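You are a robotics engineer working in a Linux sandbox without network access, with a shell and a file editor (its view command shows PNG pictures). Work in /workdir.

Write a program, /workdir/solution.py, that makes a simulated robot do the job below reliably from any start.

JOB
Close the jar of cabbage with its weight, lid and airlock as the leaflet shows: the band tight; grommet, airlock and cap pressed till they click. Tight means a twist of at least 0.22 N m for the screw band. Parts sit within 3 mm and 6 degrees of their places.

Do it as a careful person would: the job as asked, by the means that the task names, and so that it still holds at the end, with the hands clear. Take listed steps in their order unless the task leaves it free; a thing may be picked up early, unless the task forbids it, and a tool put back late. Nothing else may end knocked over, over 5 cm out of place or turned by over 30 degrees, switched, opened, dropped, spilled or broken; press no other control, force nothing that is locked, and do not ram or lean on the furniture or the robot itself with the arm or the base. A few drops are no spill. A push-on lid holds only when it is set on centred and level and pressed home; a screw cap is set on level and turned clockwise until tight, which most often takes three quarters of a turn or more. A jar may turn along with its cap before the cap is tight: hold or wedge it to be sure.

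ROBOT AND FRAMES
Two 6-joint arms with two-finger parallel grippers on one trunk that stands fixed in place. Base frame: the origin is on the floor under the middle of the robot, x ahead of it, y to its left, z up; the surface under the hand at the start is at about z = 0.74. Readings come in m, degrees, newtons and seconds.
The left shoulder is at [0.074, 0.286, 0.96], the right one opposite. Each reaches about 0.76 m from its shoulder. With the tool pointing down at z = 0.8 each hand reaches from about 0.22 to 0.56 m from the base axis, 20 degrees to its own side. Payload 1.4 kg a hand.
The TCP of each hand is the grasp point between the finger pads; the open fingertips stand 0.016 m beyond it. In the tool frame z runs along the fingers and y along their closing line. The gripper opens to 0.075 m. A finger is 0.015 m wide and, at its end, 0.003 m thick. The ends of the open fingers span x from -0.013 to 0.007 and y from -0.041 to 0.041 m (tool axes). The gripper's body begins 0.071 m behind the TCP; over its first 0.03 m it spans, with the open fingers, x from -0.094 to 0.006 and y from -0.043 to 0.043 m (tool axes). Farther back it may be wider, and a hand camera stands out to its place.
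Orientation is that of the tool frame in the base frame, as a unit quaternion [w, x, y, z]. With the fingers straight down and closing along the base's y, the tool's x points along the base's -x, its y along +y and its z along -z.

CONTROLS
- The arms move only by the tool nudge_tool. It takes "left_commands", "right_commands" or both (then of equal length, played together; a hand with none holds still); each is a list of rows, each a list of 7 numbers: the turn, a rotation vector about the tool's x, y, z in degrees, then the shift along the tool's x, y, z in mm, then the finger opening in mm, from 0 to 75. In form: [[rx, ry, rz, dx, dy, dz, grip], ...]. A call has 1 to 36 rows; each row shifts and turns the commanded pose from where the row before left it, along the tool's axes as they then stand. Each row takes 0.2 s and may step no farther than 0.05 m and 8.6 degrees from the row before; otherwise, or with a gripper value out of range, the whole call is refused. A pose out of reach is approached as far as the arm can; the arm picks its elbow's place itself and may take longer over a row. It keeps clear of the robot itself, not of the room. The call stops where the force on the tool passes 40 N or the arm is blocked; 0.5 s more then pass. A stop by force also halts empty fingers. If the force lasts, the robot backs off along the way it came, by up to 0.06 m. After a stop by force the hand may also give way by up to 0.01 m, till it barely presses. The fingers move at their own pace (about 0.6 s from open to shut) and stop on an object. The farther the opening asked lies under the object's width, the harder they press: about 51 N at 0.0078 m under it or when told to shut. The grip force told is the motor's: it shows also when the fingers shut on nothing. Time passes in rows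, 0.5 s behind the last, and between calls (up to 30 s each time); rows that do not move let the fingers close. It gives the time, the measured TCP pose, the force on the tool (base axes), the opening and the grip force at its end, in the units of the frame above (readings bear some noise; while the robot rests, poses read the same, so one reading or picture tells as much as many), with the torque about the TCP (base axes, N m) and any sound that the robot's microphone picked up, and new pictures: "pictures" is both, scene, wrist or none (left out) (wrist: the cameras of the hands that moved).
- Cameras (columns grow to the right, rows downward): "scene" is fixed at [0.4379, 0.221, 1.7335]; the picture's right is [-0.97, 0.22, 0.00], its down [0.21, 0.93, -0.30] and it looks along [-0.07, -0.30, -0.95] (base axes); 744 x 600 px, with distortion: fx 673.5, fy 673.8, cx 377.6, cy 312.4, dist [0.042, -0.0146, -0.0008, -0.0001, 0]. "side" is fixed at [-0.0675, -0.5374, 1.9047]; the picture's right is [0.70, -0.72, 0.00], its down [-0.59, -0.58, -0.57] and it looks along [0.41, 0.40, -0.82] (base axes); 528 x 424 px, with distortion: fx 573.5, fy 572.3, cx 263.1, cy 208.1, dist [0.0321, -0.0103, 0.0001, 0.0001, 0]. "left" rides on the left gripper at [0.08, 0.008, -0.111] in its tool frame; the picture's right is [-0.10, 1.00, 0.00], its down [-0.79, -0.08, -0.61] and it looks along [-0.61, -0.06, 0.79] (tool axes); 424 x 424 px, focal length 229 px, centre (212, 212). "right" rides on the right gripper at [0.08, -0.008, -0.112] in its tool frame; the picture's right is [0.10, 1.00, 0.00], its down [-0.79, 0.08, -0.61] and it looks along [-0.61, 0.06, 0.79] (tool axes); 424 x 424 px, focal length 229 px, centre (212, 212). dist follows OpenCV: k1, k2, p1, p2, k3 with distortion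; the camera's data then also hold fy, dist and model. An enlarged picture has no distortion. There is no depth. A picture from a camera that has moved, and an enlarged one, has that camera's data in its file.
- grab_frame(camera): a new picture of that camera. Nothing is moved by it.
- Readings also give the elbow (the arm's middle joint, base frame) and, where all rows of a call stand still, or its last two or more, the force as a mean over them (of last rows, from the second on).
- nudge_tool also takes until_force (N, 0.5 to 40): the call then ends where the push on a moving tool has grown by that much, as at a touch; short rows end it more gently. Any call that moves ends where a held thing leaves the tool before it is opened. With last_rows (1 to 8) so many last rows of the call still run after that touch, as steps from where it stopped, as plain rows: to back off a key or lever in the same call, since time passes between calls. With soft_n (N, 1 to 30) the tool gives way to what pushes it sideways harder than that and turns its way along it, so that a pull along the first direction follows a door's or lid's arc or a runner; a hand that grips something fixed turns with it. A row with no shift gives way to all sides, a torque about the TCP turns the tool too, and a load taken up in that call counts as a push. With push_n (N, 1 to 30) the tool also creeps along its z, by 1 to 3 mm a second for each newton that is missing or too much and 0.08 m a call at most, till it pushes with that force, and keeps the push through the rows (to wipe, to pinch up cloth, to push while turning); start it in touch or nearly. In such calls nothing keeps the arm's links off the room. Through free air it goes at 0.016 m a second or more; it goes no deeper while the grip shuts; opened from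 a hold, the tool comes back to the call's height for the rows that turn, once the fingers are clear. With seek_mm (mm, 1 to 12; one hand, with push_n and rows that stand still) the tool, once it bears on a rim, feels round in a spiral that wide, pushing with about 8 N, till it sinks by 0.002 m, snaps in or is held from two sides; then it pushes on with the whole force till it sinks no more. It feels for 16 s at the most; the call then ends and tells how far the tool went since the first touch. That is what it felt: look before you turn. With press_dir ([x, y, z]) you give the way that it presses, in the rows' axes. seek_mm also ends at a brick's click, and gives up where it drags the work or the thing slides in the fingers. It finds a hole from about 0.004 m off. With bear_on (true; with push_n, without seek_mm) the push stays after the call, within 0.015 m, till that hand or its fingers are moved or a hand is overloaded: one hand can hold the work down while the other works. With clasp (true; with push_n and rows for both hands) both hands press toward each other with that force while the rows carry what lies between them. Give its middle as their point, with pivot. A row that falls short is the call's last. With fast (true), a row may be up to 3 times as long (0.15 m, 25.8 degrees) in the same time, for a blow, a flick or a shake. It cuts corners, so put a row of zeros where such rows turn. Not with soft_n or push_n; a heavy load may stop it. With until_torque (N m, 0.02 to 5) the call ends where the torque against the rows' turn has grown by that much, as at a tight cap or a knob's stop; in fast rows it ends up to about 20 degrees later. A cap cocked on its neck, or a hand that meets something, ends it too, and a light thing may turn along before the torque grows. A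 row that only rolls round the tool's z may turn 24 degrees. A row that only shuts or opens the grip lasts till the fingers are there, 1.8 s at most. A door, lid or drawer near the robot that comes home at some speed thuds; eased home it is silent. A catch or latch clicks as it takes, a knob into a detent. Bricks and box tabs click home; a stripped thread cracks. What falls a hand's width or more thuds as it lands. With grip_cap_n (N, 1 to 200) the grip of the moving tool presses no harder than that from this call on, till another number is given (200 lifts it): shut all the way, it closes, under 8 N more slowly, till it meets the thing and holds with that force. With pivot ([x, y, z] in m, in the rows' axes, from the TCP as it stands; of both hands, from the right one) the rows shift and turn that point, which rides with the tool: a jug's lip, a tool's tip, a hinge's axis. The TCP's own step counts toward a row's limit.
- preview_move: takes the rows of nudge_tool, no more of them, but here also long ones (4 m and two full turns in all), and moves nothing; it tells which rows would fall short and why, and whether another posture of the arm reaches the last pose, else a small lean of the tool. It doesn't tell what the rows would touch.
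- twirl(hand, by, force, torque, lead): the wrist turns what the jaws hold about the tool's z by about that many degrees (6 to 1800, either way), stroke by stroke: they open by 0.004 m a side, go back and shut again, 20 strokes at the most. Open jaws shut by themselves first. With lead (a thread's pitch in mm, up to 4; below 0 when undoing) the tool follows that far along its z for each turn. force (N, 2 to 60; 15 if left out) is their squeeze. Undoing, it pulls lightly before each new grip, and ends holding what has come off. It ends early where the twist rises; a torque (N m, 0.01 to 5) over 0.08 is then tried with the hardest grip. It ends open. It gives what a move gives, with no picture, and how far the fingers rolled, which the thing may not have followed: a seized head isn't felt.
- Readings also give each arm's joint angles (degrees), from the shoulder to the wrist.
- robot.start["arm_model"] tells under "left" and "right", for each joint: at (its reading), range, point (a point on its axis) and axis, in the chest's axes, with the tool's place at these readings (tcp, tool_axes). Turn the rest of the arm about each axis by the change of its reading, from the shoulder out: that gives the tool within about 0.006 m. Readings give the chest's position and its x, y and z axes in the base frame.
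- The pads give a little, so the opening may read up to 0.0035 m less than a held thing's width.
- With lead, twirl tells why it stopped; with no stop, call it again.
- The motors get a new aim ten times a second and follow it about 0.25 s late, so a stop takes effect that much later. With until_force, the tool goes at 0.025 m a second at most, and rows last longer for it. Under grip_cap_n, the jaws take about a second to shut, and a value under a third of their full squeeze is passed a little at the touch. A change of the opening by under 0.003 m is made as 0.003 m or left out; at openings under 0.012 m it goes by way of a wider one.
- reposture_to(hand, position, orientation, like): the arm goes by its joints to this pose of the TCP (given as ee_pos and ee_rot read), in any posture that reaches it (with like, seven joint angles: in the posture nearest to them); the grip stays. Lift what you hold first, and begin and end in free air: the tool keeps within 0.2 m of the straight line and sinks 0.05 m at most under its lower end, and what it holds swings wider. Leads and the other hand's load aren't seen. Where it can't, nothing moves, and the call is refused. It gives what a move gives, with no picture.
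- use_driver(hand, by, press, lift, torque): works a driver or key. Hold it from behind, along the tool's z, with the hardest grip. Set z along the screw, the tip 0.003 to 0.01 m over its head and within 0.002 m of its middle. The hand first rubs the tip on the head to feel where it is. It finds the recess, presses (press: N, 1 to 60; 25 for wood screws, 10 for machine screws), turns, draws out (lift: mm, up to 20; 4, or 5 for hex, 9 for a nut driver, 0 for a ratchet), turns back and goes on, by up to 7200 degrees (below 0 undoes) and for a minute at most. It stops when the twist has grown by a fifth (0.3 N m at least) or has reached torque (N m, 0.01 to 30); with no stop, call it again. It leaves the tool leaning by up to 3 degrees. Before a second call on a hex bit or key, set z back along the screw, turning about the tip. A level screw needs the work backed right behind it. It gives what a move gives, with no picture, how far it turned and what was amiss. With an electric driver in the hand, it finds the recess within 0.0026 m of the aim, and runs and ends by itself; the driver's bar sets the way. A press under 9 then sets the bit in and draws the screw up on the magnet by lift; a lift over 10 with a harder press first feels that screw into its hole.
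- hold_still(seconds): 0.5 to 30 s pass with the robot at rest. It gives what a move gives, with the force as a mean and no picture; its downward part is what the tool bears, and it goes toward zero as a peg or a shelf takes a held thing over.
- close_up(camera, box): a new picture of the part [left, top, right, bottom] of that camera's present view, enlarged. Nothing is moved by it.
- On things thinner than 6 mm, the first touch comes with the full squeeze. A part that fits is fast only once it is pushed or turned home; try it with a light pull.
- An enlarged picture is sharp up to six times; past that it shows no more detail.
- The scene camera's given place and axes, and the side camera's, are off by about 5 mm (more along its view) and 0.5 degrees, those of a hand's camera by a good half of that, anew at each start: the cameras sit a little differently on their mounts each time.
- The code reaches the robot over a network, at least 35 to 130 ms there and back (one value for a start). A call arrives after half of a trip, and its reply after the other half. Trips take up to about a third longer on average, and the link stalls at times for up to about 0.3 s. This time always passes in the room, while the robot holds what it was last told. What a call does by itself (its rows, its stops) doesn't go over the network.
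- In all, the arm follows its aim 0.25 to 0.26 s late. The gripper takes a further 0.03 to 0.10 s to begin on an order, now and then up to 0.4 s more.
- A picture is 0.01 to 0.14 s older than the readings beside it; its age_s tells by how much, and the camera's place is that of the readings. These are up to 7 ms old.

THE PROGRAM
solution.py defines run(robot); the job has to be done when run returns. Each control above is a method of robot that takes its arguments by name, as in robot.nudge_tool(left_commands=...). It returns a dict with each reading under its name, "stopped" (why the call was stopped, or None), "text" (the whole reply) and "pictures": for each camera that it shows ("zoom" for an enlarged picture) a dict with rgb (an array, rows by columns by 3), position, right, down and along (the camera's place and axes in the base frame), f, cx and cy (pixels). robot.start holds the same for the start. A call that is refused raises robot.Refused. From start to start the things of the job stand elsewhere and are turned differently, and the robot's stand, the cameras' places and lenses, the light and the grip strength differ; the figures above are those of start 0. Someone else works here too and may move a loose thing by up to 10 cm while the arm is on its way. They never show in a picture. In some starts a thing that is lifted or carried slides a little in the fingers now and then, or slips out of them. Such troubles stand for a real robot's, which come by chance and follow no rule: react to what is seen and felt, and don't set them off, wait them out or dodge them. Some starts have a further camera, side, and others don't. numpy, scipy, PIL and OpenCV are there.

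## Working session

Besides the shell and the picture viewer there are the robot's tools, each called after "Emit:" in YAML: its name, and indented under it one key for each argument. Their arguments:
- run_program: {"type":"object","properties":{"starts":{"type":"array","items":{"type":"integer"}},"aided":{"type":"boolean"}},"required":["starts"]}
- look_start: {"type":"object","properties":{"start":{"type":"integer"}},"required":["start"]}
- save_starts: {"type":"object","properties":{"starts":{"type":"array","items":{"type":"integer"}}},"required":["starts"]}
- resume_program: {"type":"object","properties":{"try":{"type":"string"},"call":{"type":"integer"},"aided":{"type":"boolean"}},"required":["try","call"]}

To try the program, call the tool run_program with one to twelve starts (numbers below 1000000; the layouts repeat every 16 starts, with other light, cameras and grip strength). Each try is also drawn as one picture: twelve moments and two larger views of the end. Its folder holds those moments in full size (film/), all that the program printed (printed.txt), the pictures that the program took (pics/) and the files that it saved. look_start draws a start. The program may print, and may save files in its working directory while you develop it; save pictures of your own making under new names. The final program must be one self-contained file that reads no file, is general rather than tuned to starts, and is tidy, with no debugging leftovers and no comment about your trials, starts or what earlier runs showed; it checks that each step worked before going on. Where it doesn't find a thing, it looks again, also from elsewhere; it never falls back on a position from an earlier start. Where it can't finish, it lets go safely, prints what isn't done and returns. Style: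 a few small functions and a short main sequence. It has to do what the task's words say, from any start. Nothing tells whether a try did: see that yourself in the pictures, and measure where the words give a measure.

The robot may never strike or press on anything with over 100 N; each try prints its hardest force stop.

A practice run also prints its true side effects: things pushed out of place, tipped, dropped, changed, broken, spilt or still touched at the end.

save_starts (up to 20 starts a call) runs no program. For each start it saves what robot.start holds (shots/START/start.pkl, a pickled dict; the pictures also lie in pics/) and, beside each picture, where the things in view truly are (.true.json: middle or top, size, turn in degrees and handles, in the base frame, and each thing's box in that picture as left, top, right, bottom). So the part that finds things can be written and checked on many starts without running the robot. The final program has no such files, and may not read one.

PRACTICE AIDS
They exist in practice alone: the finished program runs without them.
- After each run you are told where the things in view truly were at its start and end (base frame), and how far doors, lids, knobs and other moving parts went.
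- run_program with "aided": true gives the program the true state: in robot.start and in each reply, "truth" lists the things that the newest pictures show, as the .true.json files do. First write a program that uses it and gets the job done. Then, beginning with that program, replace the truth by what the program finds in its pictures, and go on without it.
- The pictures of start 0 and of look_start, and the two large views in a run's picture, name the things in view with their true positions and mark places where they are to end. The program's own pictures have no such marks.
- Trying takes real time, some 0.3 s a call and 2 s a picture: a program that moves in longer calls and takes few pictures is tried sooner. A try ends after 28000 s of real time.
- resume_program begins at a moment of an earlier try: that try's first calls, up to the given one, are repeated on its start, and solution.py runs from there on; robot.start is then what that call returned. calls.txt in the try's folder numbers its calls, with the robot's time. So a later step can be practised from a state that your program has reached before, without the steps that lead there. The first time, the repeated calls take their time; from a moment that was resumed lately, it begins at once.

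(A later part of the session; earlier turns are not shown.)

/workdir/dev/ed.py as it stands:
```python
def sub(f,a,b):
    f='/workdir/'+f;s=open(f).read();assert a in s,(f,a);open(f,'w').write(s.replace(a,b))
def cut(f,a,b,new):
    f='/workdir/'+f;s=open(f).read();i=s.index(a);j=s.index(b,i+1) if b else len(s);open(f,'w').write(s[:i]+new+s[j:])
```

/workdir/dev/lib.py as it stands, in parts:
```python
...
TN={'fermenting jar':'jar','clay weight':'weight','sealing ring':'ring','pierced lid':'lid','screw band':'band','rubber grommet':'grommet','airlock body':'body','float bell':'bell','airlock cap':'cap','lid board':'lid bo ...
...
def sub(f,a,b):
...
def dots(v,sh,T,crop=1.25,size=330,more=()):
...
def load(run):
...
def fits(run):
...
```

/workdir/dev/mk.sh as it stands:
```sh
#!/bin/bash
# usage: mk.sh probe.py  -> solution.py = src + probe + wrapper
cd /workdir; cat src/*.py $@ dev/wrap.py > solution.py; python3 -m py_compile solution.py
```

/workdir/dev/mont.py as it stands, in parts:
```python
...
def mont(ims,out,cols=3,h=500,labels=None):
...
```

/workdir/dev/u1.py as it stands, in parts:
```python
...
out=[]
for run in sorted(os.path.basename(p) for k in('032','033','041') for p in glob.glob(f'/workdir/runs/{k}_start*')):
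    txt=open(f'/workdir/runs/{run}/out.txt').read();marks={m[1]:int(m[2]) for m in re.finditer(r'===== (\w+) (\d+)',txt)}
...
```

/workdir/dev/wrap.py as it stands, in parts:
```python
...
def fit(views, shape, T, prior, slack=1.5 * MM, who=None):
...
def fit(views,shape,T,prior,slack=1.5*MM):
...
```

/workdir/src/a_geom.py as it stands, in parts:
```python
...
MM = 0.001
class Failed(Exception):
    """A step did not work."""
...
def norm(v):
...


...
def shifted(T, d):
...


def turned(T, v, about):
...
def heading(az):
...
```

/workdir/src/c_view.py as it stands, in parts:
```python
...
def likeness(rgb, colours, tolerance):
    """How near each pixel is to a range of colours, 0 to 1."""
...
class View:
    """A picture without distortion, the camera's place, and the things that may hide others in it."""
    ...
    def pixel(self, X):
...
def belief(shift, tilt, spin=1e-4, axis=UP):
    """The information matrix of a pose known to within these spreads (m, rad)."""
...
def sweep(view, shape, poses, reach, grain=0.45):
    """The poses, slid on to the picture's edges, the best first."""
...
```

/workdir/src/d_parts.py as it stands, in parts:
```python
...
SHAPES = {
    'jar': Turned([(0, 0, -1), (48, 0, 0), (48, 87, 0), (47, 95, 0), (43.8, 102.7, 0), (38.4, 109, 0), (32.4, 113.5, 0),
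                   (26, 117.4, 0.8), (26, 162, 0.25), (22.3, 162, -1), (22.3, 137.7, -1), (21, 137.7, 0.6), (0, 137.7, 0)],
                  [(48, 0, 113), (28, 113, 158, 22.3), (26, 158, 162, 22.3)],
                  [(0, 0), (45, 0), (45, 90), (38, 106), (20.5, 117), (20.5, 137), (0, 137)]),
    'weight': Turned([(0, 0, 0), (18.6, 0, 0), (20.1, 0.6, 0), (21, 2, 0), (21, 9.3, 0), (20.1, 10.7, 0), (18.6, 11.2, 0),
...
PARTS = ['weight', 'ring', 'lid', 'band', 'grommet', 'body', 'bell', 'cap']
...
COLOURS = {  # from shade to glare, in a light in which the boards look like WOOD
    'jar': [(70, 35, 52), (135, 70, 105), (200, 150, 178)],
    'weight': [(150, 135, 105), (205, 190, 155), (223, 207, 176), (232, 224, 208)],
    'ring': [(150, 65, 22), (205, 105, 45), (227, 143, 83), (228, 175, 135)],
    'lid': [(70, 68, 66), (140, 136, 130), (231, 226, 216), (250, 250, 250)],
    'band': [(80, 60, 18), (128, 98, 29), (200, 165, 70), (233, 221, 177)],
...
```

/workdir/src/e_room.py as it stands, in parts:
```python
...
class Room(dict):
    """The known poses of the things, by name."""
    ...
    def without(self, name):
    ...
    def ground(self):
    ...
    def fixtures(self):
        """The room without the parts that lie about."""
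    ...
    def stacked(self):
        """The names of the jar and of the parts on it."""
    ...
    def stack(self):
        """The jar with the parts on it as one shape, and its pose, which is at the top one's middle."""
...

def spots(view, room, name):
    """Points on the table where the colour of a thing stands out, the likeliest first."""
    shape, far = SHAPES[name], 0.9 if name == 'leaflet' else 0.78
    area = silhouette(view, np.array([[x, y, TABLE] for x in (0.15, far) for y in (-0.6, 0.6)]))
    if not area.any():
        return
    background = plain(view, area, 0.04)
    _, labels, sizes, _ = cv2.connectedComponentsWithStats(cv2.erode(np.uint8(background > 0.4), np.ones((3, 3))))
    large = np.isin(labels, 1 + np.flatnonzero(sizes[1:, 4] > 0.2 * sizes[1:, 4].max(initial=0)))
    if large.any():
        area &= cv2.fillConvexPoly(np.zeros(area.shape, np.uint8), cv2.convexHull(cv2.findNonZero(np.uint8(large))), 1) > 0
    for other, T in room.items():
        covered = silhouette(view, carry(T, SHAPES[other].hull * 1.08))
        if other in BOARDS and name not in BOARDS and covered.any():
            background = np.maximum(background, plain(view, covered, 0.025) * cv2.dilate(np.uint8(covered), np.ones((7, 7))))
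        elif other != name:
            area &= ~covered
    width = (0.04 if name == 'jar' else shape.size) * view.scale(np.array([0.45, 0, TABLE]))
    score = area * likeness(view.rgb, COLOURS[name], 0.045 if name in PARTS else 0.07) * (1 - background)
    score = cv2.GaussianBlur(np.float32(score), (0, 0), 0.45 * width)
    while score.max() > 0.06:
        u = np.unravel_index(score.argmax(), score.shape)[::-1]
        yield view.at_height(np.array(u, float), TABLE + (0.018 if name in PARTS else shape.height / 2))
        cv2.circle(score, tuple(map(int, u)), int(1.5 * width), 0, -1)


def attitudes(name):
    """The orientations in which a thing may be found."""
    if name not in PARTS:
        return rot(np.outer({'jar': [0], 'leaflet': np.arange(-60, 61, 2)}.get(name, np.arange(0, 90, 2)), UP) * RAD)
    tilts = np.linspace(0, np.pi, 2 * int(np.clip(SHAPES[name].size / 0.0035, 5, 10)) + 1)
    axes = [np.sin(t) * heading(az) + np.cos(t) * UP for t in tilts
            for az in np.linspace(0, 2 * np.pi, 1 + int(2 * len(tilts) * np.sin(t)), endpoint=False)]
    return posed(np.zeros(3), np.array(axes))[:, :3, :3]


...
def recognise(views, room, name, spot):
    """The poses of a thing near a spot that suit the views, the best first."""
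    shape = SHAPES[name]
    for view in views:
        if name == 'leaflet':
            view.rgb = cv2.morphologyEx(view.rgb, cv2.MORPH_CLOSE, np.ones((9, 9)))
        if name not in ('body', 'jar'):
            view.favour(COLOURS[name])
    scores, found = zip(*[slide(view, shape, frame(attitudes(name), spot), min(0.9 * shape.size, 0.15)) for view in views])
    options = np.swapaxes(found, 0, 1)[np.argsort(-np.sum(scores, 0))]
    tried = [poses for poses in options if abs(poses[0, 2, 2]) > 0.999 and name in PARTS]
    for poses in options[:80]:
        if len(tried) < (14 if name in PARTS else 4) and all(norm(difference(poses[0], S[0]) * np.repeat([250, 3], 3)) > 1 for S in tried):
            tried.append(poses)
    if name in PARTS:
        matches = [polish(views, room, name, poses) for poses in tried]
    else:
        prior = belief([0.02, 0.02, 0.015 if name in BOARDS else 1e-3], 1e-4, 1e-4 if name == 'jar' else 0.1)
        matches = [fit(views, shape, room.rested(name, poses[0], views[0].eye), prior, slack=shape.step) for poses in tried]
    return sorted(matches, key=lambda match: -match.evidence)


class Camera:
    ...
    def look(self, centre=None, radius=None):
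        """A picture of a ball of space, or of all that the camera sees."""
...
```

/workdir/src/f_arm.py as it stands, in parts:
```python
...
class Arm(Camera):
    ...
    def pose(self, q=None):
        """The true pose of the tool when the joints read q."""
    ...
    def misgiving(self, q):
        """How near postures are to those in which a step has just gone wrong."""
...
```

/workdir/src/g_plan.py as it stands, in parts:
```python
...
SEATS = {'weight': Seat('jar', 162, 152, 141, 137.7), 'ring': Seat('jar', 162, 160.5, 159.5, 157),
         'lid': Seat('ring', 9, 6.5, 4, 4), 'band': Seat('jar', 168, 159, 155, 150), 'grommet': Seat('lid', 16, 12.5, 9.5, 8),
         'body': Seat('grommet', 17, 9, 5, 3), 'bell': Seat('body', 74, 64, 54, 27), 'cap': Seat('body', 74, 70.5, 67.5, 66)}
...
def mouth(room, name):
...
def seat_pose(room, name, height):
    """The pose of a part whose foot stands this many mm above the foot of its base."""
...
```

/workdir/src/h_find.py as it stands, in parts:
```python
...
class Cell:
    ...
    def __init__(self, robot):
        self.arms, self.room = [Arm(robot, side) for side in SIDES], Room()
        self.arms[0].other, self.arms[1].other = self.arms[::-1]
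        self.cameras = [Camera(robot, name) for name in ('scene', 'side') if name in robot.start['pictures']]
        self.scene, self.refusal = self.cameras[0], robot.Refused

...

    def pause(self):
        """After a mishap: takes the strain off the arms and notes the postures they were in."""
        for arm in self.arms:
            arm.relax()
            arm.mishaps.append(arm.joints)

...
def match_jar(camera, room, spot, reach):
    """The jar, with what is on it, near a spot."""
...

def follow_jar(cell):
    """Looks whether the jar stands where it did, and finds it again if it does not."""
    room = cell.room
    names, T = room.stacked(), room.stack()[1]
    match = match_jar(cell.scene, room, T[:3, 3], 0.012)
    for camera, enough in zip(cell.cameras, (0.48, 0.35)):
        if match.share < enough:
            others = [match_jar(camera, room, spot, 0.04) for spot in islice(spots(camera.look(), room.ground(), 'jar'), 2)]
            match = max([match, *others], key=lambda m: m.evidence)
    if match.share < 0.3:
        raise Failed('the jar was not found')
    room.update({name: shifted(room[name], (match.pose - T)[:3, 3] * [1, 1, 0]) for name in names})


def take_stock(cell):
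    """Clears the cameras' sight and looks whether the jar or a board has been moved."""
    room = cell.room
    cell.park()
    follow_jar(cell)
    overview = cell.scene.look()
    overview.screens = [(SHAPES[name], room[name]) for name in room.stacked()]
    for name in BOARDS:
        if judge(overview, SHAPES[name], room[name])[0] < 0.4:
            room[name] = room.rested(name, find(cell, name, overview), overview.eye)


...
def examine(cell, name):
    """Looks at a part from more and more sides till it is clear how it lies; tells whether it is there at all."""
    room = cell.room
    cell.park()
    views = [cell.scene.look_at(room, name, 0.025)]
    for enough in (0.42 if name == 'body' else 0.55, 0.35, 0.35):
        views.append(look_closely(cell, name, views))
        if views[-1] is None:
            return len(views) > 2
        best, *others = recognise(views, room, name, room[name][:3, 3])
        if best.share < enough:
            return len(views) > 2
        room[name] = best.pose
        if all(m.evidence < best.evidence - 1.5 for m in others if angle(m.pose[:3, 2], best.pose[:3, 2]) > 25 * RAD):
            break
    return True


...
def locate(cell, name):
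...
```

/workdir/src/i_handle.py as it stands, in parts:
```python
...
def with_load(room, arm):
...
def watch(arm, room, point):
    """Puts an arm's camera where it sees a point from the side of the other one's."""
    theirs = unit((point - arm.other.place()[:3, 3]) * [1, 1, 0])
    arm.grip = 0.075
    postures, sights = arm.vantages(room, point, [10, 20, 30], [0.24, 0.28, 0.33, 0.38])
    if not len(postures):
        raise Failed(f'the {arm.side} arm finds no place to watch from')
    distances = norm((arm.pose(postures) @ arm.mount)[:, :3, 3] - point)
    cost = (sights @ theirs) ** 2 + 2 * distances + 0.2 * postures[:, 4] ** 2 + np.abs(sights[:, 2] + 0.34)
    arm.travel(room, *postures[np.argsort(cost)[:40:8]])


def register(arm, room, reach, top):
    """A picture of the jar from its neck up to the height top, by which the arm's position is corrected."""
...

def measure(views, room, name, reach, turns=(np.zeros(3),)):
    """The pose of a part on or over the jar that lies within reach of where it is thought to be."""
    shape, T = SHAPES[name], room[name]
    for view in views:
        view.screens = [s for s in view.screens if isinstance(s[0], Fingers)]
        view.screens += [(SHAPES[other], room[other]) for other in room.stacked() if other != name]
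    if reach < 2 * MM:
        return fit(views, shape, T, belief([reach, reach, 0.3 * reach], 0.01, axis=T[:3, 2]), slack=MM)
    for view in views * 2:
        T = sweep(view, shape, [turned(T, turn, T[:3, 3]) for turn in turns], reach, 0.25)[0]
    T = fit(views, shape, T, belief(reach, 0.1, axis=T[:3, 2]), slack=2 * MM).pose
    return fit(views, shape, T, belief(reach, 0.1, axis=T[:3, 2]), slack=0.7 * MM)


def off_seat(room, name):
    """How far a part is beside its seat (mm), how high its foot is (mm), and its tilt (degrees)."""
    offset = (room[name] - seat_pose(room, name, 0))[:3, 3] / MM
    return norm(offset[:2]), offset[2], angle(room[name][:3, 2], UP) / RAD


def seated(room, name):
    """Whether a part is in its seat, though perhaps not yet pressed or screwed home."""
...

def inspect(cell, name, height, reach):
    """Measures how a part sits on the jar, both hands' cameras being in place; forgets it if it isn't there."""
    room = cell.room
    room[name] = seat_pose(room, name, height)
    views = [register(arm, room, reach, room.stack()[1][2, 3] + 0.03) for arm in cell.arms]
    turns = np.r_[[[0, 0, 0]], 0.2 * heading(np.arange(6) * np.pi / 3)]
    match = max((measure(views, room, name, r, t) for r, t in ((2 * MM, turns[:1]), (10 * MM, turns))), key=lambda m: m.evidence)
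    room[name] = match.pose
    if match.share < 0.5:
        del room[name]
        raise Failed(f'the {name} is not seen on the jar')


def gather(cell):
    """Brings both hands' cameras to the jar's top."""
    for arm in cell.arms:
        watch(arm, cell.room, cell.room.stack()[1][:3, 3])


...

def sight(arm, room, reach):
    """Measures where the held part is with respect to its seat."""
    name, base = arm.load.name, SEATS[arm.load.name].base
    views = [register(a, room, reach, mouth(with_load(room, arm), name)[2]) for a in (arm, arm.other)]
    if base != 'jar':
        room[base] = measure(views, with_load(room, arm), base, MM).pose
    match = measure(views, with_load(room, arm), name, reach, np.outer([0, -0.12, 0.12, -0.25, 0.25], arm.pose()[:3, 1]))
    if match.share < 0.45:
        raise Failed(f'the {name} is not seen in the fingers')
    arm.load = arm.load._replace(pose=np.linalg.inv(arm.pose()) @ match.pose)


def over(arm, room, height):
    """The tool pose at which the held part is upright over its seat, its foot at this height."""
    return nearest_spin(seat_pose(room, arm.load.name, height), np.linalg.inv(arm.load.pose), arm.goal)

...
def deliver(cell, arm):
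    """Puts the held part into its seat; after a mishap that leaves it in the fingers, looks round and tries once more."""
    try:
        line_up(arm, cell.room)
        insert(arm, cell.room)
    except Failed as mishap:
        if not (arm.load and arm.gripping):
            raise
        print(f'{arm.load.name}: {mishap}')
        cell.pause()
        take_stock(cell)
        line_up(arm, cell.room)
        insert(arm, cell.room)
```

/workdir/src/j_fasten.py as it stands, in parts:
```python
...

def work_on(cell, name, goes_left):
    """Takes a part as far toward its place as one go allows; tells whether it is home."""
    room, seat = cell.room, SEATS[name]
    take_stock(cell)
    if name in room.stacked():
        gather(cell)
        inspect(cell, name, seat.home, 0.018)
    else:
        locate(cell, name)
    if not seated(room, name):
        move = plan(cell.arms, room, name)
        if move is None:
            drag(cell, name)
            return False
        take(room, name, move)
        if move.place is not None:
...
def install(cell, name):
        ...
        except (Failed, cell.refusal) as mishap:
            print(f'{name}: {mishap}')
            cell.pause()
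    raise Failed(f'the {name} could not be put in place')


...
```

```bash
cd /workdir; python3 - <<'E'
exec(open('/workdir/dev/ed.py').read())
sub('src/d_parts.py',"""(26, 117.4, 0.8), (26, 162, 0.25), (22.3, 162, -1), (22.3, 137.7, -1), (21, 137.7, 0.6), (0, 137.7, 0)],""",
"""(26, 117.4, 0.8), (26, 162, 0.25), (22.3, 162, -1), (43.8, 80, 0), (43.7, 87, 0), (42.7, 94, 0), (40, 100.5, 0),
                   (35.5, 105.8, 0), (29.8, 110.2, 0), (21.8, 115, 0), (21.8, 138.3, 1), (0, 138.3, -1)],""")
sub('src/d_parts.py',"[(0, 0), (45, 0), (45, 90), (38, 106), (20.5, 117), (20.5, 137), (0, 137)]","[(0, 0), (43.5, 0), (43, 90), (39.5, 100.5), (33, 107.5), (21.5, 115), (21.5, 138), (0, 138)]")
E
cat > dev/u5.py <<'E'
exec(open('/workdir/dev/lib.py').read());cv2.setNumThreads(1)
import collections
D=collections.defaultdict(list)
for run in sys.argv[1:]:
    seen=set()
    for who,name,V,T,m in fits(run):
        if who!='match_jar' or m.share<.45: continue
        names=[a for a,b in name];k=len(names)
        if k in seen or k==9: continue
        seen.add(k);room=Room({a:m.pose@b for a,b in name});nxt=PARTS[k-1];r=[]
        for R in (room,Room(room,**{nxt:seat_pose(room,nxt,SEATS[nxt].home)}),room.without(names[-1]) if k>1 else room):
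            st,S=R.stack();x=fit(V,st,sweep(V[0],st,[S],.012)[0],belief([0.02, 0.02, 1e-3], 1e-4),slack=2*MM);r+=[x.share,norm((x.pose-S)[:2,3])/MM]
        D[nxt].append(r)
for k,a in D.items(): a=np.array(a);print(k,'true',a[:,0],'phantom',a[:,2],a[:,3].max().round(1),'lacking',a[:,4],a[:,5].max().round(1))
E
python3 dev/u5.py 041_start97 041_start102 041_start103 041_start105 041_start106 041_start109
```

```text
weight true [0.52 0.56 0.5  0.6  0.55 0.56] phantom [0.48 0.52 0.45 0.56 0.5  0.53] 1.6 lacking [0.52 0.56 0.5  0.6  0.55 0.56] 1.5
ring true [0.55 0.5  0.47 0.54 0.55 0.55] phantom [0.5  0.4  0.34 0.51 0.48 0.47] 1.8 lacking [0.49 0.51 0.44 0.56 0.51 0.55] 0.3
lid true [0.62 0.57 0.63 0.63 0.63 0.7 ] phantom [0.52 0.44 0.48 0.53 0.52 0.58] 0.4 lacking [0.44 0.45 0.42 0.51 0.43 0.51] 1.5
band true [0.52 0.52 0.63 0.49 0.55 0.62] phantom [0.28 0.25 0.29 0.32 0.27 0.24] 5.9 lacking [0.32 0.41 0.37 0.44 0.34 0.45] 1.3
grommet true [0.57 0.5  0.48 0.45 0.63 0.49] phantom [0.57 0.52 0.52 0.38 0.63 0.46] 1.1 lacking [0.27 0.28 0.27 0.28 0.29 0.25] 5.2
body true [0.65 0.74 0.71 0.56 0.73 0.62] phantom [0.4  0.45 0.45 0.41 0.46 0.43] 0.6 lacking [0.58 0.6  0.64 0.5  0.62 0.57] 0.5
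bell true [0.55 0.56 0.54 0.57 0.6  0.61] phantom [0.49 0.52 0.52 0.54 0.54 0.56] 0.4 lacking [0.57 0.58 0.57 0.48 0.58 0.52] 0.5
cap true [0.6  0.6  0.57 0.56 0.63 0.64] phantom [0.49 0.54 0.54 0.5  0.5  0.51] 0.3 lacking [0.57 0.56 0.54 0.53 0.56 0.59] 0.6
```

```bash
cd /workdir; sed -n '/===== weight/,$p' runs/041_start104/out.txt | grep -v ' jar ' | head -42 | cut -c1-150; grep -n -B6 -A3 'not seen in the fingers' runs/041_start98/out.txt | cut -c1-150
```

```text
===== weight 43 cpu 26
  [50] recognise weight 2 sh 0.55 ev 0.1 riv -0.6 t48 [0.58 0.17]
  [54] recognise weight 1 sh 0.40 ev 0.1 riv 0.1 t58 [0.44 0.14]
  [55] recognise weight 1 sh 0.38 ev 0.1 riv 0.1 t46 [0.44 0.14]
  [56] recognise weight 1 sh 0.29 ev -0.0 riv -0.3 t97 [0.48 0.12]
  [57] recognise weight 1 sh 0.28 ev -0.1 riv -0.1 t91 [ 0.5  -0.15]
  [58] recognise weight 1 sh 0.40 ev 0.1 riv 0.1 t58 [0.44 0.14]
  [62] recognise weight 2 sh 0.26 ev 0.1 riv 0.1 t48 [0.45 0.15]
  [67] recognise weight 2 sh 0.28 ev 0.1 riv 0.1 t51 [0.44 0.15]
  [72] recognise weight 2 sh 0.27 ev 0.2 riv 0.1 t44 [0.45 0.15]
  [75] recognise weight 1 sh 0.40 ev 0.1 riv 0.1 t98 [ 0.29 -0.14]
  [76] recognise weight 1 sh 0.35 ev 0.1 riv 0.1 t99 [0.29 0.12]
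  [77] recognise weight 1 sh 0.39 ev 0.1 riv 0.1 t100 [0.29 0.08]
  [78] recognise weight 1 sh 0.39 ev 0.1 riv 0.1 t98 [ 0.29 -0.01]
  [79] recognise weight 1 sh 0.52 ev 0.2 riv 0.1 t95 [0.29 0.22]
  [83] recognise weight 2 sh 0.41 ev 0.1 riv -0.4 t121 [0.27 0.21]
  [88] recognise weight 2 sh 0.39 ev -0.0 riv -0.3 t119 [ 0.27 -0.11]
  [94] recognise weight 2 sh 0.36 ev 0.0 riv -0.4 t128 [0.27 0.06]
  [99] recognise weight 1 sh 0.34 ev 0.1 riv -0.0 t60 [0.4  0.27]
  [100] recognise weight 1 sh 0.35 ev 0.0 riv 0.0 t106 [0.4  0.21]
  [101] recognise weight 1 sh 0.33 ev 0.1 riv 0.0 t74 [0.43 0.19]
  [102] recognise weight 1 sh 0.41 ev 0.2 riv 0.1 t143 [0.59 0.19]
  [103] recognise weight 1 sh 0.50 ev 0.4 riv 0.4 t93 [0.46 0.14]
  [109] recognise weight 2 sh 0.22 ev 0.2 riv 0.2 t52 [0.44 0.14]
  [116] recognise weight 2 sh 0.27 ev 0.1 riv -0.2 t141 [0.61 0.17]
  [119] recognise weight 1 sh 0.35 ev 0.1 riv 0.1 t32 [0.46 0.14]
  [120] recognise weight 1 sh 0.44 ev 0.1 riv 0.1 t100 [0.44 0.14]
  [121] recognise weight 1 sh 0.45 ev 0.1 riv 0.1 t103 [0.44 0.15]
  [122] recognise weight 1 sh 0.38 ev 0.2 riv -0.1 t44 [ 0.48 -0.14]
  [123] recognise weight 1 sh 0.38 ev 0.1 riv 0.0 t111 [0.48 0.13]
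  [128] recognise weight 2 sh 0.66 ev -0.0 riv -0.3 t98 [ 0.49 -0.15]
  [131] recognise weight 3 sh 0.33 ev -0.7 riv -0.7 t100 [ 0.49 -0.14]
  [131] located weight [ -33.1 -117.1   28.1] t98 TRUE [ 92. 193.  10.] t52
  [131] plan left lean -42 w 14.0 [ 3.67  2.67 17.63] value 0.33 (array([0.44, 0.24, 0.77]), array([0., 0., 1.]))
weight: the weight is not where it was
  [147] recognise weight 2 sh 0.46 ev 0.0 riv -0.1 t167 [ 0.49 -0.14]
  [150] recognise weight 1 sh 0.40 ev 0.1 riv 0.1 t58 [0.44 0.14]
  [151] recognise weight 1 sh 0.38 ev 0.1 riv 0.1 t46 [0.44 0.14]
  [152] recognise weight 1 sh 0.29 ev -0.0 riv -0.2 t97 [0.48 0.12]
  [153] recognise weight 1 sh 0.29 ev -0.1 riv -0.1 t90 [ 0.5  -0.14]
  [154] recognise weight 1 sh 0.39 ev 0.1 riv 0.1 t58 [0.44 0.14]
  [158] recognise weight 2 sh 0.31 ev 0.2 riv 0.1 t55 [0.44 0.14]
111-  [302] took lid width 23.9 22.5
112-  [304] register right 0.7 [-1.8  1.3  0.1] elbow 69
113-  [307] register right 0.7 [-0.   0.1  0.1] elbow 69
114-  [308] register left 0.71 [-1.7  1.  -1.6] elbow 108
115-  [308]   measure ring [0.87, 0.88] moved [ 0.   0.   0.1 -0.1 -0.1] at [ -0.2   0.1 156.9] t0 TRUE [ -1.   0. 156.] t0
116-  [308]   measure lid [0.33, 0.4] moved [ -0.3   2.8 -17.4   5.8  -1.3] at [ -0.3  -0.3 158.4] t5 TRUE [  0.  -3. 177.] t2
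117:lid: the lid is not seen in the fingers
118-  [314] jar 0.69 [ 0.01 -0.05] [0.453, -0.108, 0.821] -89.0 0
119-  [317] register right 0.66 [-0.6 -1.2  0.5] elbow 63
120-  [320] register right 0.67 [0.  0.3 0.1] elbow 63
```

```bash
cd /workdir; grep -E 'located| jar |took|==|not |measure ring' runs/041_start104/out.txt | head -30 | cut -c1-150; grep -B4 'located weight' runs/041_start104/out.txt | tail -5;  python3 - <<'E'
exec(open('/workdir/dev/lib.py').read())
L=load('041_start104')
for i,e in enumerate(L[:260]):
    t=[x for x in e[2].get('truth') or [] if x['name']=='clay weight']
    if t and i in(0,44,46,50,58,103,104,200): print(i,t[0]['centre'],t[0]['tilt'],e[1].get('camera'))
ns=[n for n in range(44,56) if L[n][0]=='close_up']
mont([L[0][2]['pictures']['scene']['rgb']]+[L[n][2]['pictures']['zoom']['rgb'] for n in ns[:7]],'/tmp/m.png',4,350,['start']+[str(n) for n in ns])
E
```

```text
  [8] recognise jar 1 sh 0.54 ev 0.6 riv 0.6 t0 [ 0.53 -0.03]
===== weight 43 cpu 26
  [44] jar 0.55 [-0.25  1.56] [0.528, -0.033, 0.821] -158.0 0
  [131] located weight [ -33.1 -117.1   28.1] t98 TRUE [ 92. 193.  10.] t52
weight: the weight is not where it was
  [142] jar 0.55 [0.02 0.03] [0.528, -0.033, 0.821] -158.0 0
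  [217] located weight [ 89.2 194.4  11.1] t51 TRUE [ 92. 193.  10.] t52
  [233] took weight width 12.9 23.0
===== ring 286 cpu 144
  [290] jar 0.57 [ 0.01 -0.3 ] [0.528, -0.033, 0.821] -158.0 0
  [296] located ring [ 13.8 250.   18.9] t0 TRUE [ 17. 249.  18.] t0
  [307] took ring width 5.9 18.9
  [312]   measure ring [0.83, 0.77] moved [-2.7  1.9 -4.8 -1.2  3.6] at [  0.1   3.7 176.1] t3 TRUE [  0.   3. 176.] t3
  [327]   measure ring [0.77, 0.74] moved [ 0.6 -0.4  0.2  2.  -0. ] at [  2.2   0.  167.7] t2 TRUE [  2.  -1. 168.] t2
  [332]   measure ring [0.77, 0.77] moved [-0.   0.1 -0.   0.   0.1] at [ -0.5  -2.  166.7] t0 TRUE [  0.  -3. 166.] t0
  [335]   measure ring [0.83, 0.76] moved [-0.5  0.4  0.3 -0.   0.1] at [  1.2   0.2 168.1] t0 TRUE [  1.   0. 168.] t0
  [338]   measure ring [0.84, 0.75] moved [ 0.  -0.  -0.  -0.1  0. ] at [  1.3   0.3 168.1] t0 TRUE [  1.   0. 168.] t0
  [342]   measure ring [0.84, 0.74] moved [-0.1  0.1  0.  -0.   0. ] at [  1.3   0.4 168.2] t0 TRUE [  1.   0. 168.] t0
  [350]   measure ring [0.35, 0.42] moved [ 0.4  0.  -1.5  3.2 -2.3] at [  2.3   1.6 166.8] t4 TRUE [  2.   1. 166.] t0
ring: the ring is not seen in the fingers
  [355] jar 0.56 [ 0.02 -0.1 ] [0.528, -0.033, 0.821] -158.0 0
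  [361] jar 0.57 [-0.01  0.01] [0.528, -0.033, 0.821] -158.0 0
ring: the ring was not found
  [450] jar 0.56 [0.01 0.02] [0.528, -0.033, 0.821] -158.0 0
ring: the ring was not found
  [562] jar 0.56 [ 0.   -0.02] [0.528, -0.033, 0.821] -158.0 0
ring: the ring was not found
  [643] jar 0.56 [-0.    0.01] [0.528, -0.033, 0.821] -158.0 0
ring: the ring was not found
  [737] jar 0.56 [0.01 0.  ] [0.528, -0.033, 0.821] -158.0 0
  [204] recognise weight 2 sh 0.10 ev -0.1 riv -0.2 t128 [0.45 0.14]
  [211] recognise weight 2 sh 0.65 ev 1.6 riv 0.1 t52 [0.62 0.17]
  [214] recognise weight 3 sh 0.53 ev 1.8 riv 0.6 t52 [0.62 0.17]
  [217] recognise weight 4 sh 0.83 ev 2.7 riv 0.4 t51 [0.62 0.17]
  [217] located weight [ 89.2 194.4  11.1] t51 TRUE [ 92. 193.  10.] t52
0 [0.62, 0.16, 0.761] 52 None
44 [0.62, 0.16, 0.761] 52 scene
46 [0.62, 0.16, 0.761] 52 scene
50 [0.62, 0.16, 0.761] 52 left
58 [0.62, 0.16, 0.761] 52 scene
103 [0.62, 0.16, 0.761] 52 left
104 [0.62, 0.16, 0.761] 52 None
200 [0.62, 0.16, 0.761] 52 scene
```

View /tmp/m.png

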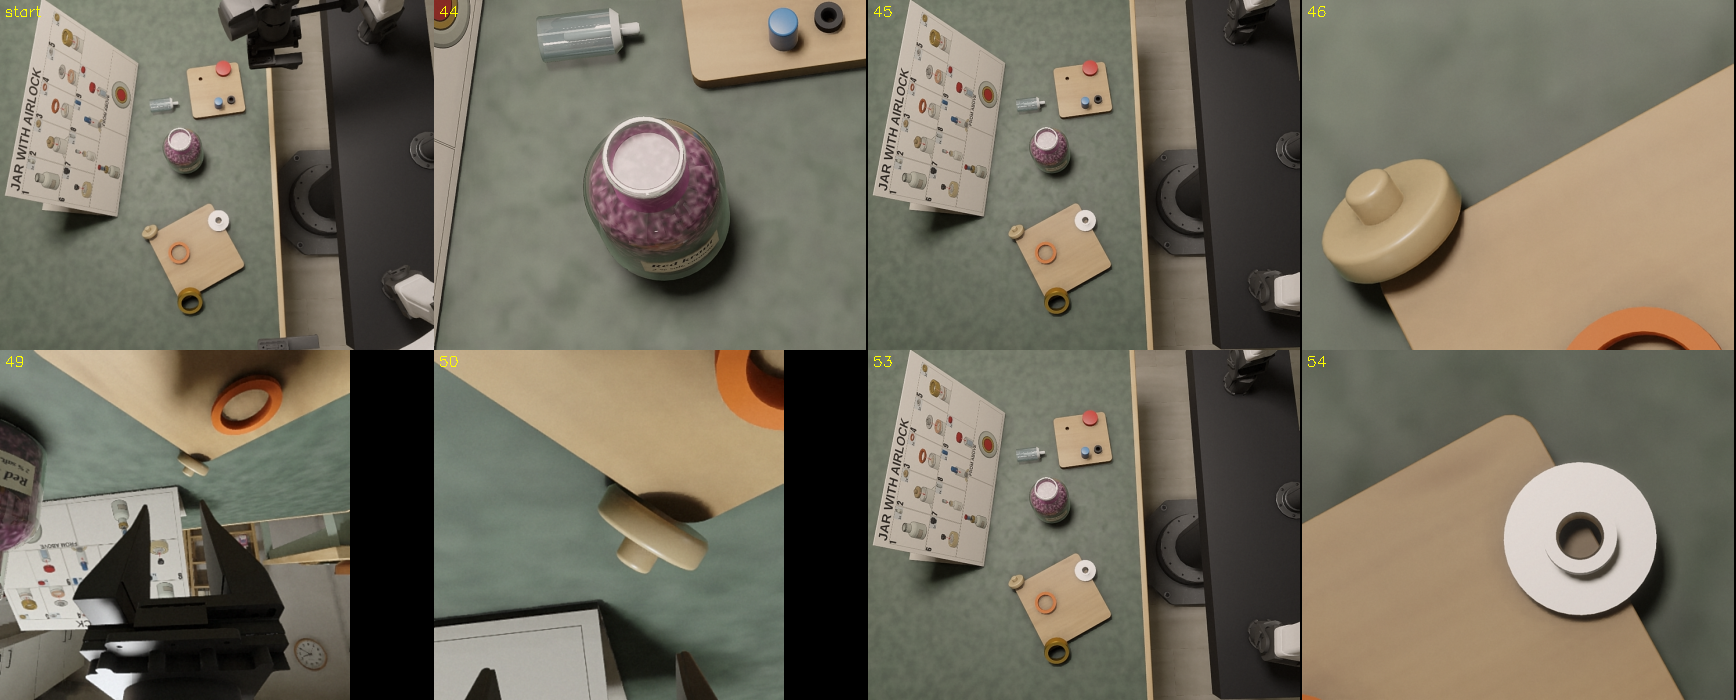

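```bash
cd /workdir; sed -n '1,/===== weight/p' runs/041_start104/out.txt | grep weight | cut -c1-120; python3 - <<'E'
exec(open('/workdir/dev/lib.py').read())
L=load('041_start104');A,R,start,n=pickle.load(open('/workdir/runs/041_start104/state_weight.pkl','rb'));room=Room(R);d=A[2]
v=View(L[53][2]['pictures']['zoom'],d['gains']);v.camera=shifted(d['told'],d['shift'])
print(list(islice(spots(v,room.fixtures(),'weight'),8)))
u=v.pixel(np.array([.62,.16,.765])).astype(int);print(u,v.rgb[u[1]-8:u[1]+9:4,u[0]-8:u[0]+9:4].round().reshape(-1,3)[[6,7,8,11,12,13,16,17,18]].tolist())
print(likeness(v.rgb,COLOURS['weight'],.045)[u[1]-8:u[1]+9:4,u[0]-8:u[0]+9:4])
u=v.pixel(room['lid board'][:3,3]).astype(int);print(v.rgb[u[1],u[0]])
E
```

```text
  [15] recognise weight 1 sh 0.29 ev -0.0 riv -0.2 t97 [0.48 0.12]
  [16] recognise weight 1 sh 0.28 ev -0.1 riv -0.1 t98 [0.52 0.14]
  [17] recognise weight 1 sh 0.29 ev -0.0 riv -0.1 t90 [ 0.5  -0.15]
  [18] recognise weight 1 sh 0.29 ev -0.0 riv -0.1 t122 [0.45 0.13]
  [19] recognise weight 1 sh 0.30 ev -0.0 riv -0.0 t82 [0.57 0.16]
===== weight 43 cpu 26
[array([0.46, 0.14, 0.76]), array([0.44, 0.16, 0.76]), array([0.5 , 0.14, 0.76]), array([ 0.49, -0.15,  0.76]), array([0.43, 0.12, 0.76]), array([0.53, 0.15, 0.76]), array([0.47, 0.17, 0.76]), array([0.47, 0.11, 0.76])]
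[251 392] [[125.0, 130.0, 113.0], [147.0, 144.0, 120.0], [168.0, 158.0, 127.0], [170.0, 161.0, 131.0], [217.0, 197.0, 154.0], [179.0, 155.0, 111.0], [194.0, 173.0, 131.0], [184.0, 161.0, 118.0], [175.0, 151.0, 107.0]]
[[0.12 0.17 0.18 0.15 0.19]
 [0.13 0.15 0.62 0.93 0.94]
 [0.13 0.91 0.88 0.48 0.74]
 [0.45 0.81 0.64 0.42 0.76]
 [0.98 0.74 0.62 0.76 0.9 ]]
[205.03 178.13 138.75]
```

```bash
cd /workdir; cat > dev/u6.py <<'E'
exec(open('/workdir/dev/lib.py').read());cv2.setNumThreads(1)
import inspect as I
def over(run):
    A,R,start,n=pickle.load(open(f'/workdir/runs/{run}/state_weight.pkl','rb'));room=Room(R);d=A[2]
    f=open(f'/workdir/runs/{run}/log.pkl','rb');k=0
    for i in range(n+4):
        e=pickle.load(f)
        if i==0: tr={TN[t['name']]:t for t in e[2]['truth']}
        if e[0]=='close_up' and e[1]['camera']=='scene' and e[1]['box'][:2]==[0,0] and i<12: p=e[2]['pictures']['zoom']
    v=View(dict(p,rgb=cv2.imdecode(p['rgb'],1)),d['gains']);v.camera=shifted(d['told'],d['shift'])
    return v,room,tr
E
python3 - <<'E'
exec(open('/workdir/dev/u6.py').read())
v,room,tr=over('041_start104')
G=cv2.GaussianBlur;S=[]
def g(a,*b): S.append(a.copy());return G(a,*b)
cv2.GaussianBlur=g
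list(islice(spots(v,room.fixtures(),'weight'),8));s=S[-1]
c=v.pixel(room['lid board'][:3,3]).astype(int);sl=np.s_[c[1]-110:c[1]+110,c[0]-130:c[0]+110]
im=np.hstack([v.rgb[sl],255*s[sl][...,None].repeat(3,2),255*likeness(v.rgb,COLOURS['weight'],.045)[sl][...,None].repeat(3,2)]);cv2.imwrite('/tmp/m.png',cv2.resize(im,None,fx=2,fy=2)[...,::-1])
E
```

```text
[ WARN:0@0.655] global loadsave.cpp:1063 imwrite_ Unsupported depth image for selected encoder is fallbacked to CV_8U.
```

View /tmp/m.png

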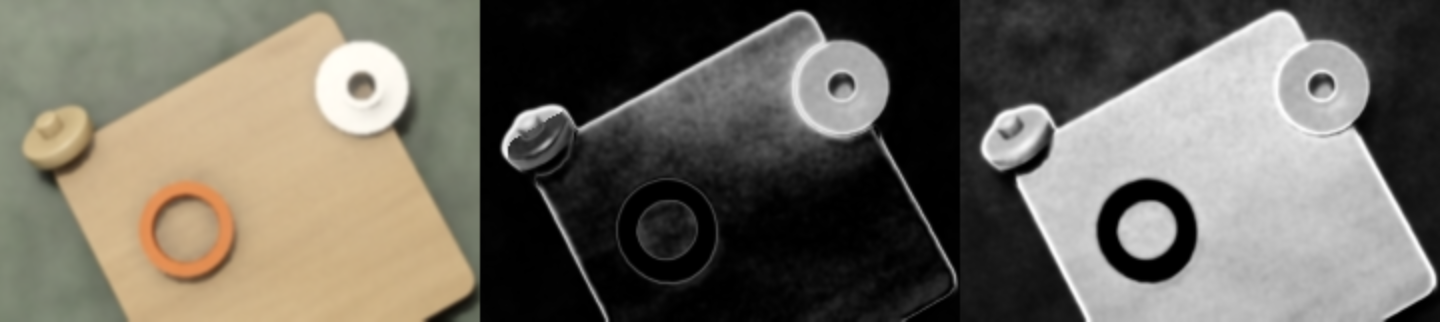

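```bash
cd /workdir; cat > dev/u7.py <<'E'
exec(open('/workdir/dev/u6.py').read())
import collections
src=open('/workdir/src/e_room.py').read();src=src[src.index('def spots('):src.index('def attitudes')]
def variant(k,tol):
    s=src.replace("    score = cv2.GaussianBlur",f"    around = cv2.medianBlur(np.uint8(view.rgb.clip(0, 255)), min(int({k} * width) | 1, 255))\n    score *= 1 - np.exp(-norm(np.log((view.rgb + 8) / (around + 8.0))) ** 2 / {tol} ** 2)\n    score = cv2.GaussianBlur") if k else src
    g=dict(globals());exec(s,g);return g['spots']
VV={'old':variant(0,0),'5,.1':variant(5,.1),'5,.2':variant(5,.2),'4,.06':variant(4,.06)}
R=collections.defaultdict(list)
for run in sorted(os.path.basename(p) for k in('032','033','041') for p in glob.glob(f'/workdir/runs/{k}_start*')):
    v,room,tr=over(run)
    for name in PARTS:
        if name not in tr: continue
        for k,f in VV.items():
            sp=list(islice(f(v,room.fixtures(),name),12))
            R[name,k].append(next((i for i,s in enumerate(sp) if norm((s-tr[name]['centre'])[:2])<max(.9*SHAPES[name].size,.014)),12))
for name in PARTS: print(name,*[f'| {k}: {sorted(x for x in R[name,k] if x)}' for k in VV])
E
time python3 dev/u7.py
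```

```text
weight | old: [1, 1, 3, 4, 4, 6, 12] | 5,.1: [1, 1, 1, 3, 3, 4] | 5,.2: [1, 1, 1, 1, 1, 3, 3, 3, 10] | 4,.06: [1, 1, 1, 2, 3, 4]
ring | old: [1, 1, 1, 1, 1, 1, 1, 1, 1, 1, 1, 1] | 5,.1: [1, 1, 1, 1, 1, 1, 1, 1, 1, 1] | 5,.2: [1, 1, 1, 1, 1, 1, 1, 1, 1] | 4,.06: [1, 1, 1, 1, 1, 1, 1, 1, 1, 1, 1]
lid | old: [1, 1, 1, 3, 4, 12] | 5,.1: [1, 3, 4, 4, 4] | 5,.2: [1, 3, 4, 4, 4] | 4,.06: [1, 3, 3, 4, 12]
band | old: [1, 1, 1, 1, 2, 2, 5, 12, 12, 12, 12, 12, 12] | 5,.1: [1, 1, 1, 1, 1, 1, 2, 2, 12, 12, 12, 12, 12, 12] | 5,.2: [1, 1, 1, 1, 2, 12, 12, 12, 12, 12, 12] | 4,.06: [1, 1, 1, 1, 1, 2, 2, 12, 12, 12, 12, 12, 12]
grommet | old: [1, 2, 2, 2, 4, 12, 12, 12, 12, 12] | 5,.1: [1, 1, 1, 1, 2, 12, 12, 12, 12, 12] | 5,.2: [1, 1, 1, 2, 12, 12, 12, 12, 12] | 4,.06: [1, 1, 2, 2, 2, 12, 12, 12, 12, 12]
body | old: [1, 1, 1, 1, 1, 1, 1, 1, 1, 1, 1, 1, 1, 1, 1, 1, 1, 1, 1] | 5,.1: [1, 1, 1, 1, 1, 1, 1, 1, 1, 1, 1, 1, 1, 1, 1, 1, 1, 1, 1, 1, 1] | 5,.2: [1, 1, 1, 1, 1, 1, 1, 1, 1, 1, 1, 1, 1, 1, 1, 1, 1, 1, 1, 1, 1, 1, 1, 1, 1, 1] | 4,.06: [1, 1, 1, 1, 1, 1, 1, 1, 1, 1, 1, 1, 1, 1, 1, 1, 1, 1, 1]
bell | old: [1, 1, 1, 12, 12, 12, 12, 12] | 5,.1: [1, 1, 1, 12, 12, 12, 12, 12] | 5,.2: [1, 1, 1, 12, 12, 12, 12, 12] | 4,.06: [1, 1, 1, 12, 12, 12, 12, 12]
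cap | old: [2, 12] | 5,.1: [2, 2] | 5,.2: [1, 2, 2, 3] | 4,.06: [2, 12]
real	4m51.763s
user	4m39.947s
sys	0m8.869s
```

```bash
cd /workdir; python3 - <<'E'
exec(open('/workdir/dev/ed.py').read())
sub('src/e_room.py',"""    score = cv2.GaussianBlur(np.float32(score)""","""    if name in PARTS:
        around = cv2.medianBlur(np.uint8(view.rgb.clip(0, 255)), min(int(5 * width) | 1, 255))
        score *= 1 - np.exp(-100 * norm(np.log((view.rgb + 8) / (around + 8.0))) ** 2)
    score = cv2.GaussianBlur(np.float32(score)""")
sub('src/h_find.py',"""            return len(views) > 2
        room[name] = best.pose
""","""            return len(views) > 2
        if best.evidence < 0.35 * len(views):
            return False
        room[name] = best.pose
""")
sub('src/h_find.py',"self.scene, self.refusal = self.cameras[0], robot.Refused","self.scene, self.refusal, self.part = self.cameras[0], robot.Refused, PARTS[0]")
cut('src/h_find.py','def follow_jar','def take_stock','''def follow_jar(cell):
    """Looks whether the jar stands where it did; else finds it again, with or without the part in work on it."""
    room, part = cell.room, cell.part
    names, match = room.stacked(), match_jar(cell.scene, room, room['jar'][:3, 3], 0.012)
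    states = room.without(part), Room(room, **{part: seat_pose(room, part, SEATS[part].home)})
    for camera, enough in zip(cell.cameras, (0.45, 0.35)):
        if match.share < enough:
            places = islice(spots(camera.look(), room.ground(), 'jar'), 2)
            others = [match_jar(camera, state, spot, 0.04) for spot, state in product(places, states)]
            match = max([match, *others], key=lambda m: m.evidence)
    if match.share < 0.3:
        raise Failed('the jar was not found')
    shift = (match.pose - room['jar'])[:3, 3] * [1, 1, 0]
    room.update({name: shifted(room[name], shift) for name in names})


''')
sub('src/i_handle.py',"np.abs(sights[:, 2] + 0.34)\n","np.abs(sights[:, 2] + 0.34)\n    cost += 0.3 * arm.misgiving(postures)\n")
cut('src/i_handle.py','def measure','def off_seat','''def measure(views, room, name, reach, turns=np.zeros((1, 3))):
    """The pose of a part on or over the jar that lies within reach of where it is thought to be, perhaps turned."""
    shape, T, matches = SHAPES[name], room[name], []
    for view in views:
        view.screens = [s for s in view.screens if isinstance(s[0], Fingers)]
        view.screens += [(SHAPES[other], room[other]) for other in room.stacked() if other != name]
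    if reach < 2 * MM:
        return fit(views, shape, T, belief([reach, reach, 0.3 * reach], 0.01, axis=T[:3, 2]), slack=MM)
    for T, distance, tried in ((T, reach / 4, turns[:1]), (T, reach, turns)):
        for view in views * 2:
            T = sweep(view, shape, [turned(T, turn, T[:3, 3]) for turn in tried], distance, 0.25)[0]
        T = fit(views, shape, T, belief(distance, 0.1, axis=T[:3, 2]), slack=2 * MM).pose
        matches.append(fit(views, shape, T, belief(distance, 0.1, axis=T[:3, 2]), slack=0.7 * MM))
    return max(matches, key=lambda match: match.evidence)


''')
cut('src/i_handle.py','def inspect','def gather','''def inspect(cell, name, height, reach):
    """Measures how a part sits on the jar, both hands' cameras being in place; forgets it if it isn't seen there."""
    room = Room(cell.room, **{name: seat_pose(cell.room, name, height)})
    cell.room.pop(name, None)
    views = [register(arm, room, reach, room.stack()[1][2, 3] + 0.03) for arm in cell.arms]
    match = measure(views, room, name, 10 * MM, np.r_[[[0, 0, 0]], 0.2 * heading(np.arange(6) * np.pi / 3)])
    if match.share < 0.5:
        raise Failed(f'the {name} is not seen on the jar')
    cell.room[name] = match.pose


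''')
cut('src/i_handle.py','def sight','def over','''def sight(arm, room, reach):
    """Measures where the held part is with respect to its seat, looking again more widely if need be."""
    name, base = arm.load.name, SEATS[arm.load.name].base
    for reach in (reach, 0.012):
        views = [register(a, room, reach, mouth(with_load(room, arm), name)[2]) for a in (arm, arm.other)]
        if base != 'jar':
            room[base] = measure(views, with_load(room, arm), base, MM).pose
        match = measure(views, with_load(room, arm), name, reach, np.outer([0, -0.12, 0.12, -0.25, 0.25], arm.pose()[:3, 1]))
        if match.share > 0.45:
            arm.load = arm.load._replace(pose=np.linalg.inv(arm.pose()) @ match.pose)
            return
    raise Failed(f'the {name} is not seen in the fingers')


''')
E
grep -n "gather\|inspect" src/*.py
```

```text
src/i_handle.py:68:def inspect(cell, name, height, reach):
src/i_handle.py:79:def gather(cell):
src/j_fasten.py:176:        gather(cell)
src/j_fasten.py:177:        inspect(cell, name, seat.home, 0.018)
src/j_fasten.py:190:        inspect(cell, name, min(seat.release, seat.home + 5) if name in ('band', *PRESSED) else seat.home, 0.006)
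src/j_fasten.py:199:        gather(cell)
src/j_fasten.py:200:        inspect(cell, name, seat.home, 0.018)
```

```bash
cd /workdir; python3 - <<'E'
exec(open('/workdir/dev/ed.py').read())
cut('src/j_fasten.py','def work_on','    if not seated(room, name):\n        move','''def look_for(cell, name):
    """Finds a part: on the jar, unless it is known to be elsewhere, and then on the table."""
    take_stock(cell)
    if name not in cell.room or name in cell.room.stacked():
        gather(cell)
        try:
            return inspect(cell, name, SEATS[name].home, 0.018)
        except Failed as mishap:
            cell.pause(mishap)
    locate(cell, name)


def work_on(cell, name, goes_left):
    """Takes a part as far toward its place as one go allows; tells whether it is home."""
    room, seat = cell.room, SEATS[name]
    look_for(cell, name)
''')
sub('src/j_fasten.py',"""            print(f'{name}: {mishap}')
            cell.pause()
""","""            cell.pause(mishap)
""")
sub('src/j_fasten.py',"""    for arm in cell.arms:
        arm.mishaps.clear()
""","""    cell.part = name
    for arm in cell.arms:
        arm.mishaps.clear()
""")
sub('src/i_handle.py',"""        print(f'{arm.load.name}: {mishap}')
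        cell.pause()
""","""        cell.pause(mishap)
""")
sub('src/h_find.py','''    def pause(self):
        """After a mishap: takes the strain off the arms and notes the postures they were in."""
''','''    def pause(self, mishap):
        """Reports a mishap, takes the strain off the arms and notes the postures they were in."""
        print(f'{self.part}: {mishap}')
''')
E
dev/mk.sh; python3 - <<'E'
exec(open('/workdir/dev/lib.py').read())
for run,n in (('041_start104',349),('041_start98',307)):
    F=[f for f in fits(run) if f[0]=='measure' and f[2][0].n in(n,n-1,n+1)]
    reg=[f for f in fits(run) if f[0]=='register' and f[2][0].n in(n,n-1,n+1)]
    for f in reg: print(f[2][0].n,(f[4].pose-f[3])[:3,3]/MM,round(f[4].share,2),round(f[4].evidence,2),end=' | ')
    print()
    who,name,V,T,m=F[-1];print(name,[v.n for v in V],m.share)
    ims=[dots(v,SHAPES[name],m.pose,crop=1.8,size=400) for v in V]
    if run.endswith('104'): I=ims
mont(I+ims,'/tmp/m.png',4,400,list('abcd'))
E
grep -n -A4 '\[342\]   measure' runs/041_start104/out.txt | cut -c1-140
```

```text
349 [-0.53 -1.36 -1.64] 0.51 0.99 | 349 [-0.03 -0.38  0.06] 0.5 0.94 | 350 [-0.26 -0.23  0.17] 0.54 1.07 | 350 [-0.26 -0.23  0.17] 0.54 1.07 | 
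ring [349, 350] 0.38467029422666965
307 [ 0.01 -0.06 -0.09] 0.76 1.92 | 307 [ 0.01 -0.06 -0.09] 0.76 1.92 | 307 [-5.58 -4.05 10.35] 0.75 1.91 | 307 [-2.83 -2.48  4.86] 0.76 1.92 | 308 [ 1.72 -1.03  1.6 ] 0.71 2.47 | 308 [-2.13  3.3   1.68] 0.71 2.48 | 308 [ 0.65 -1.35 -1.06] 0.71 2.48 | 308 [-4.27  8.3   3.82] 0.71 2.47 | 
lid [307, 308] 0.3654068081758207
138:  [342]   measure ring [0.84, 0.74] moved [-0.1  0.1  0.  -0.   0. ] at [  1.3   0.4 168.2] t0 TRUE [  1.   0. 168.] t0
139-  [349] register left 0.5 [0.5 1.4 1.6] elbow 63
140-  [350] register right 0.49 [ 0.3  0.2 -0.2] elbow 123
141-  [350]   measure ring [0.35, 0.42] moved [ 0.4  0.  -1.5  3.2 -2.3] at [  2.3   1.6 166.8] t4 TRUE [  2.   1. 166.] t0
142-ring: the ring is not seen in the fingers
```

View /tmp/m.png

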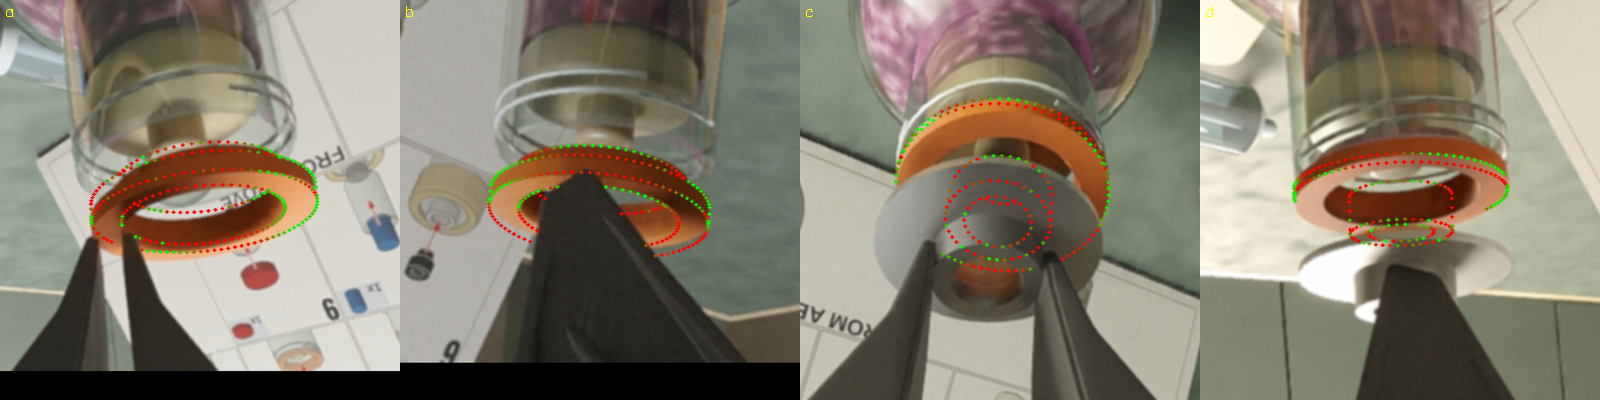

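```bash
cd /workdir; grep '=====' runs/041_start108/out.txt runs/041_start109/out.txt | grep -E 'body|bell'; echo "041_start108 body body" > dev/resume.txt; dev/mk.sh
```

```text
runs/041_start108/out.txt:===== body 549 cpu 118
runs/041_start109/out.txt:===== body 651 cpu 121
runs/041_start109/out.txt:===== bell 757 cpu 148
```

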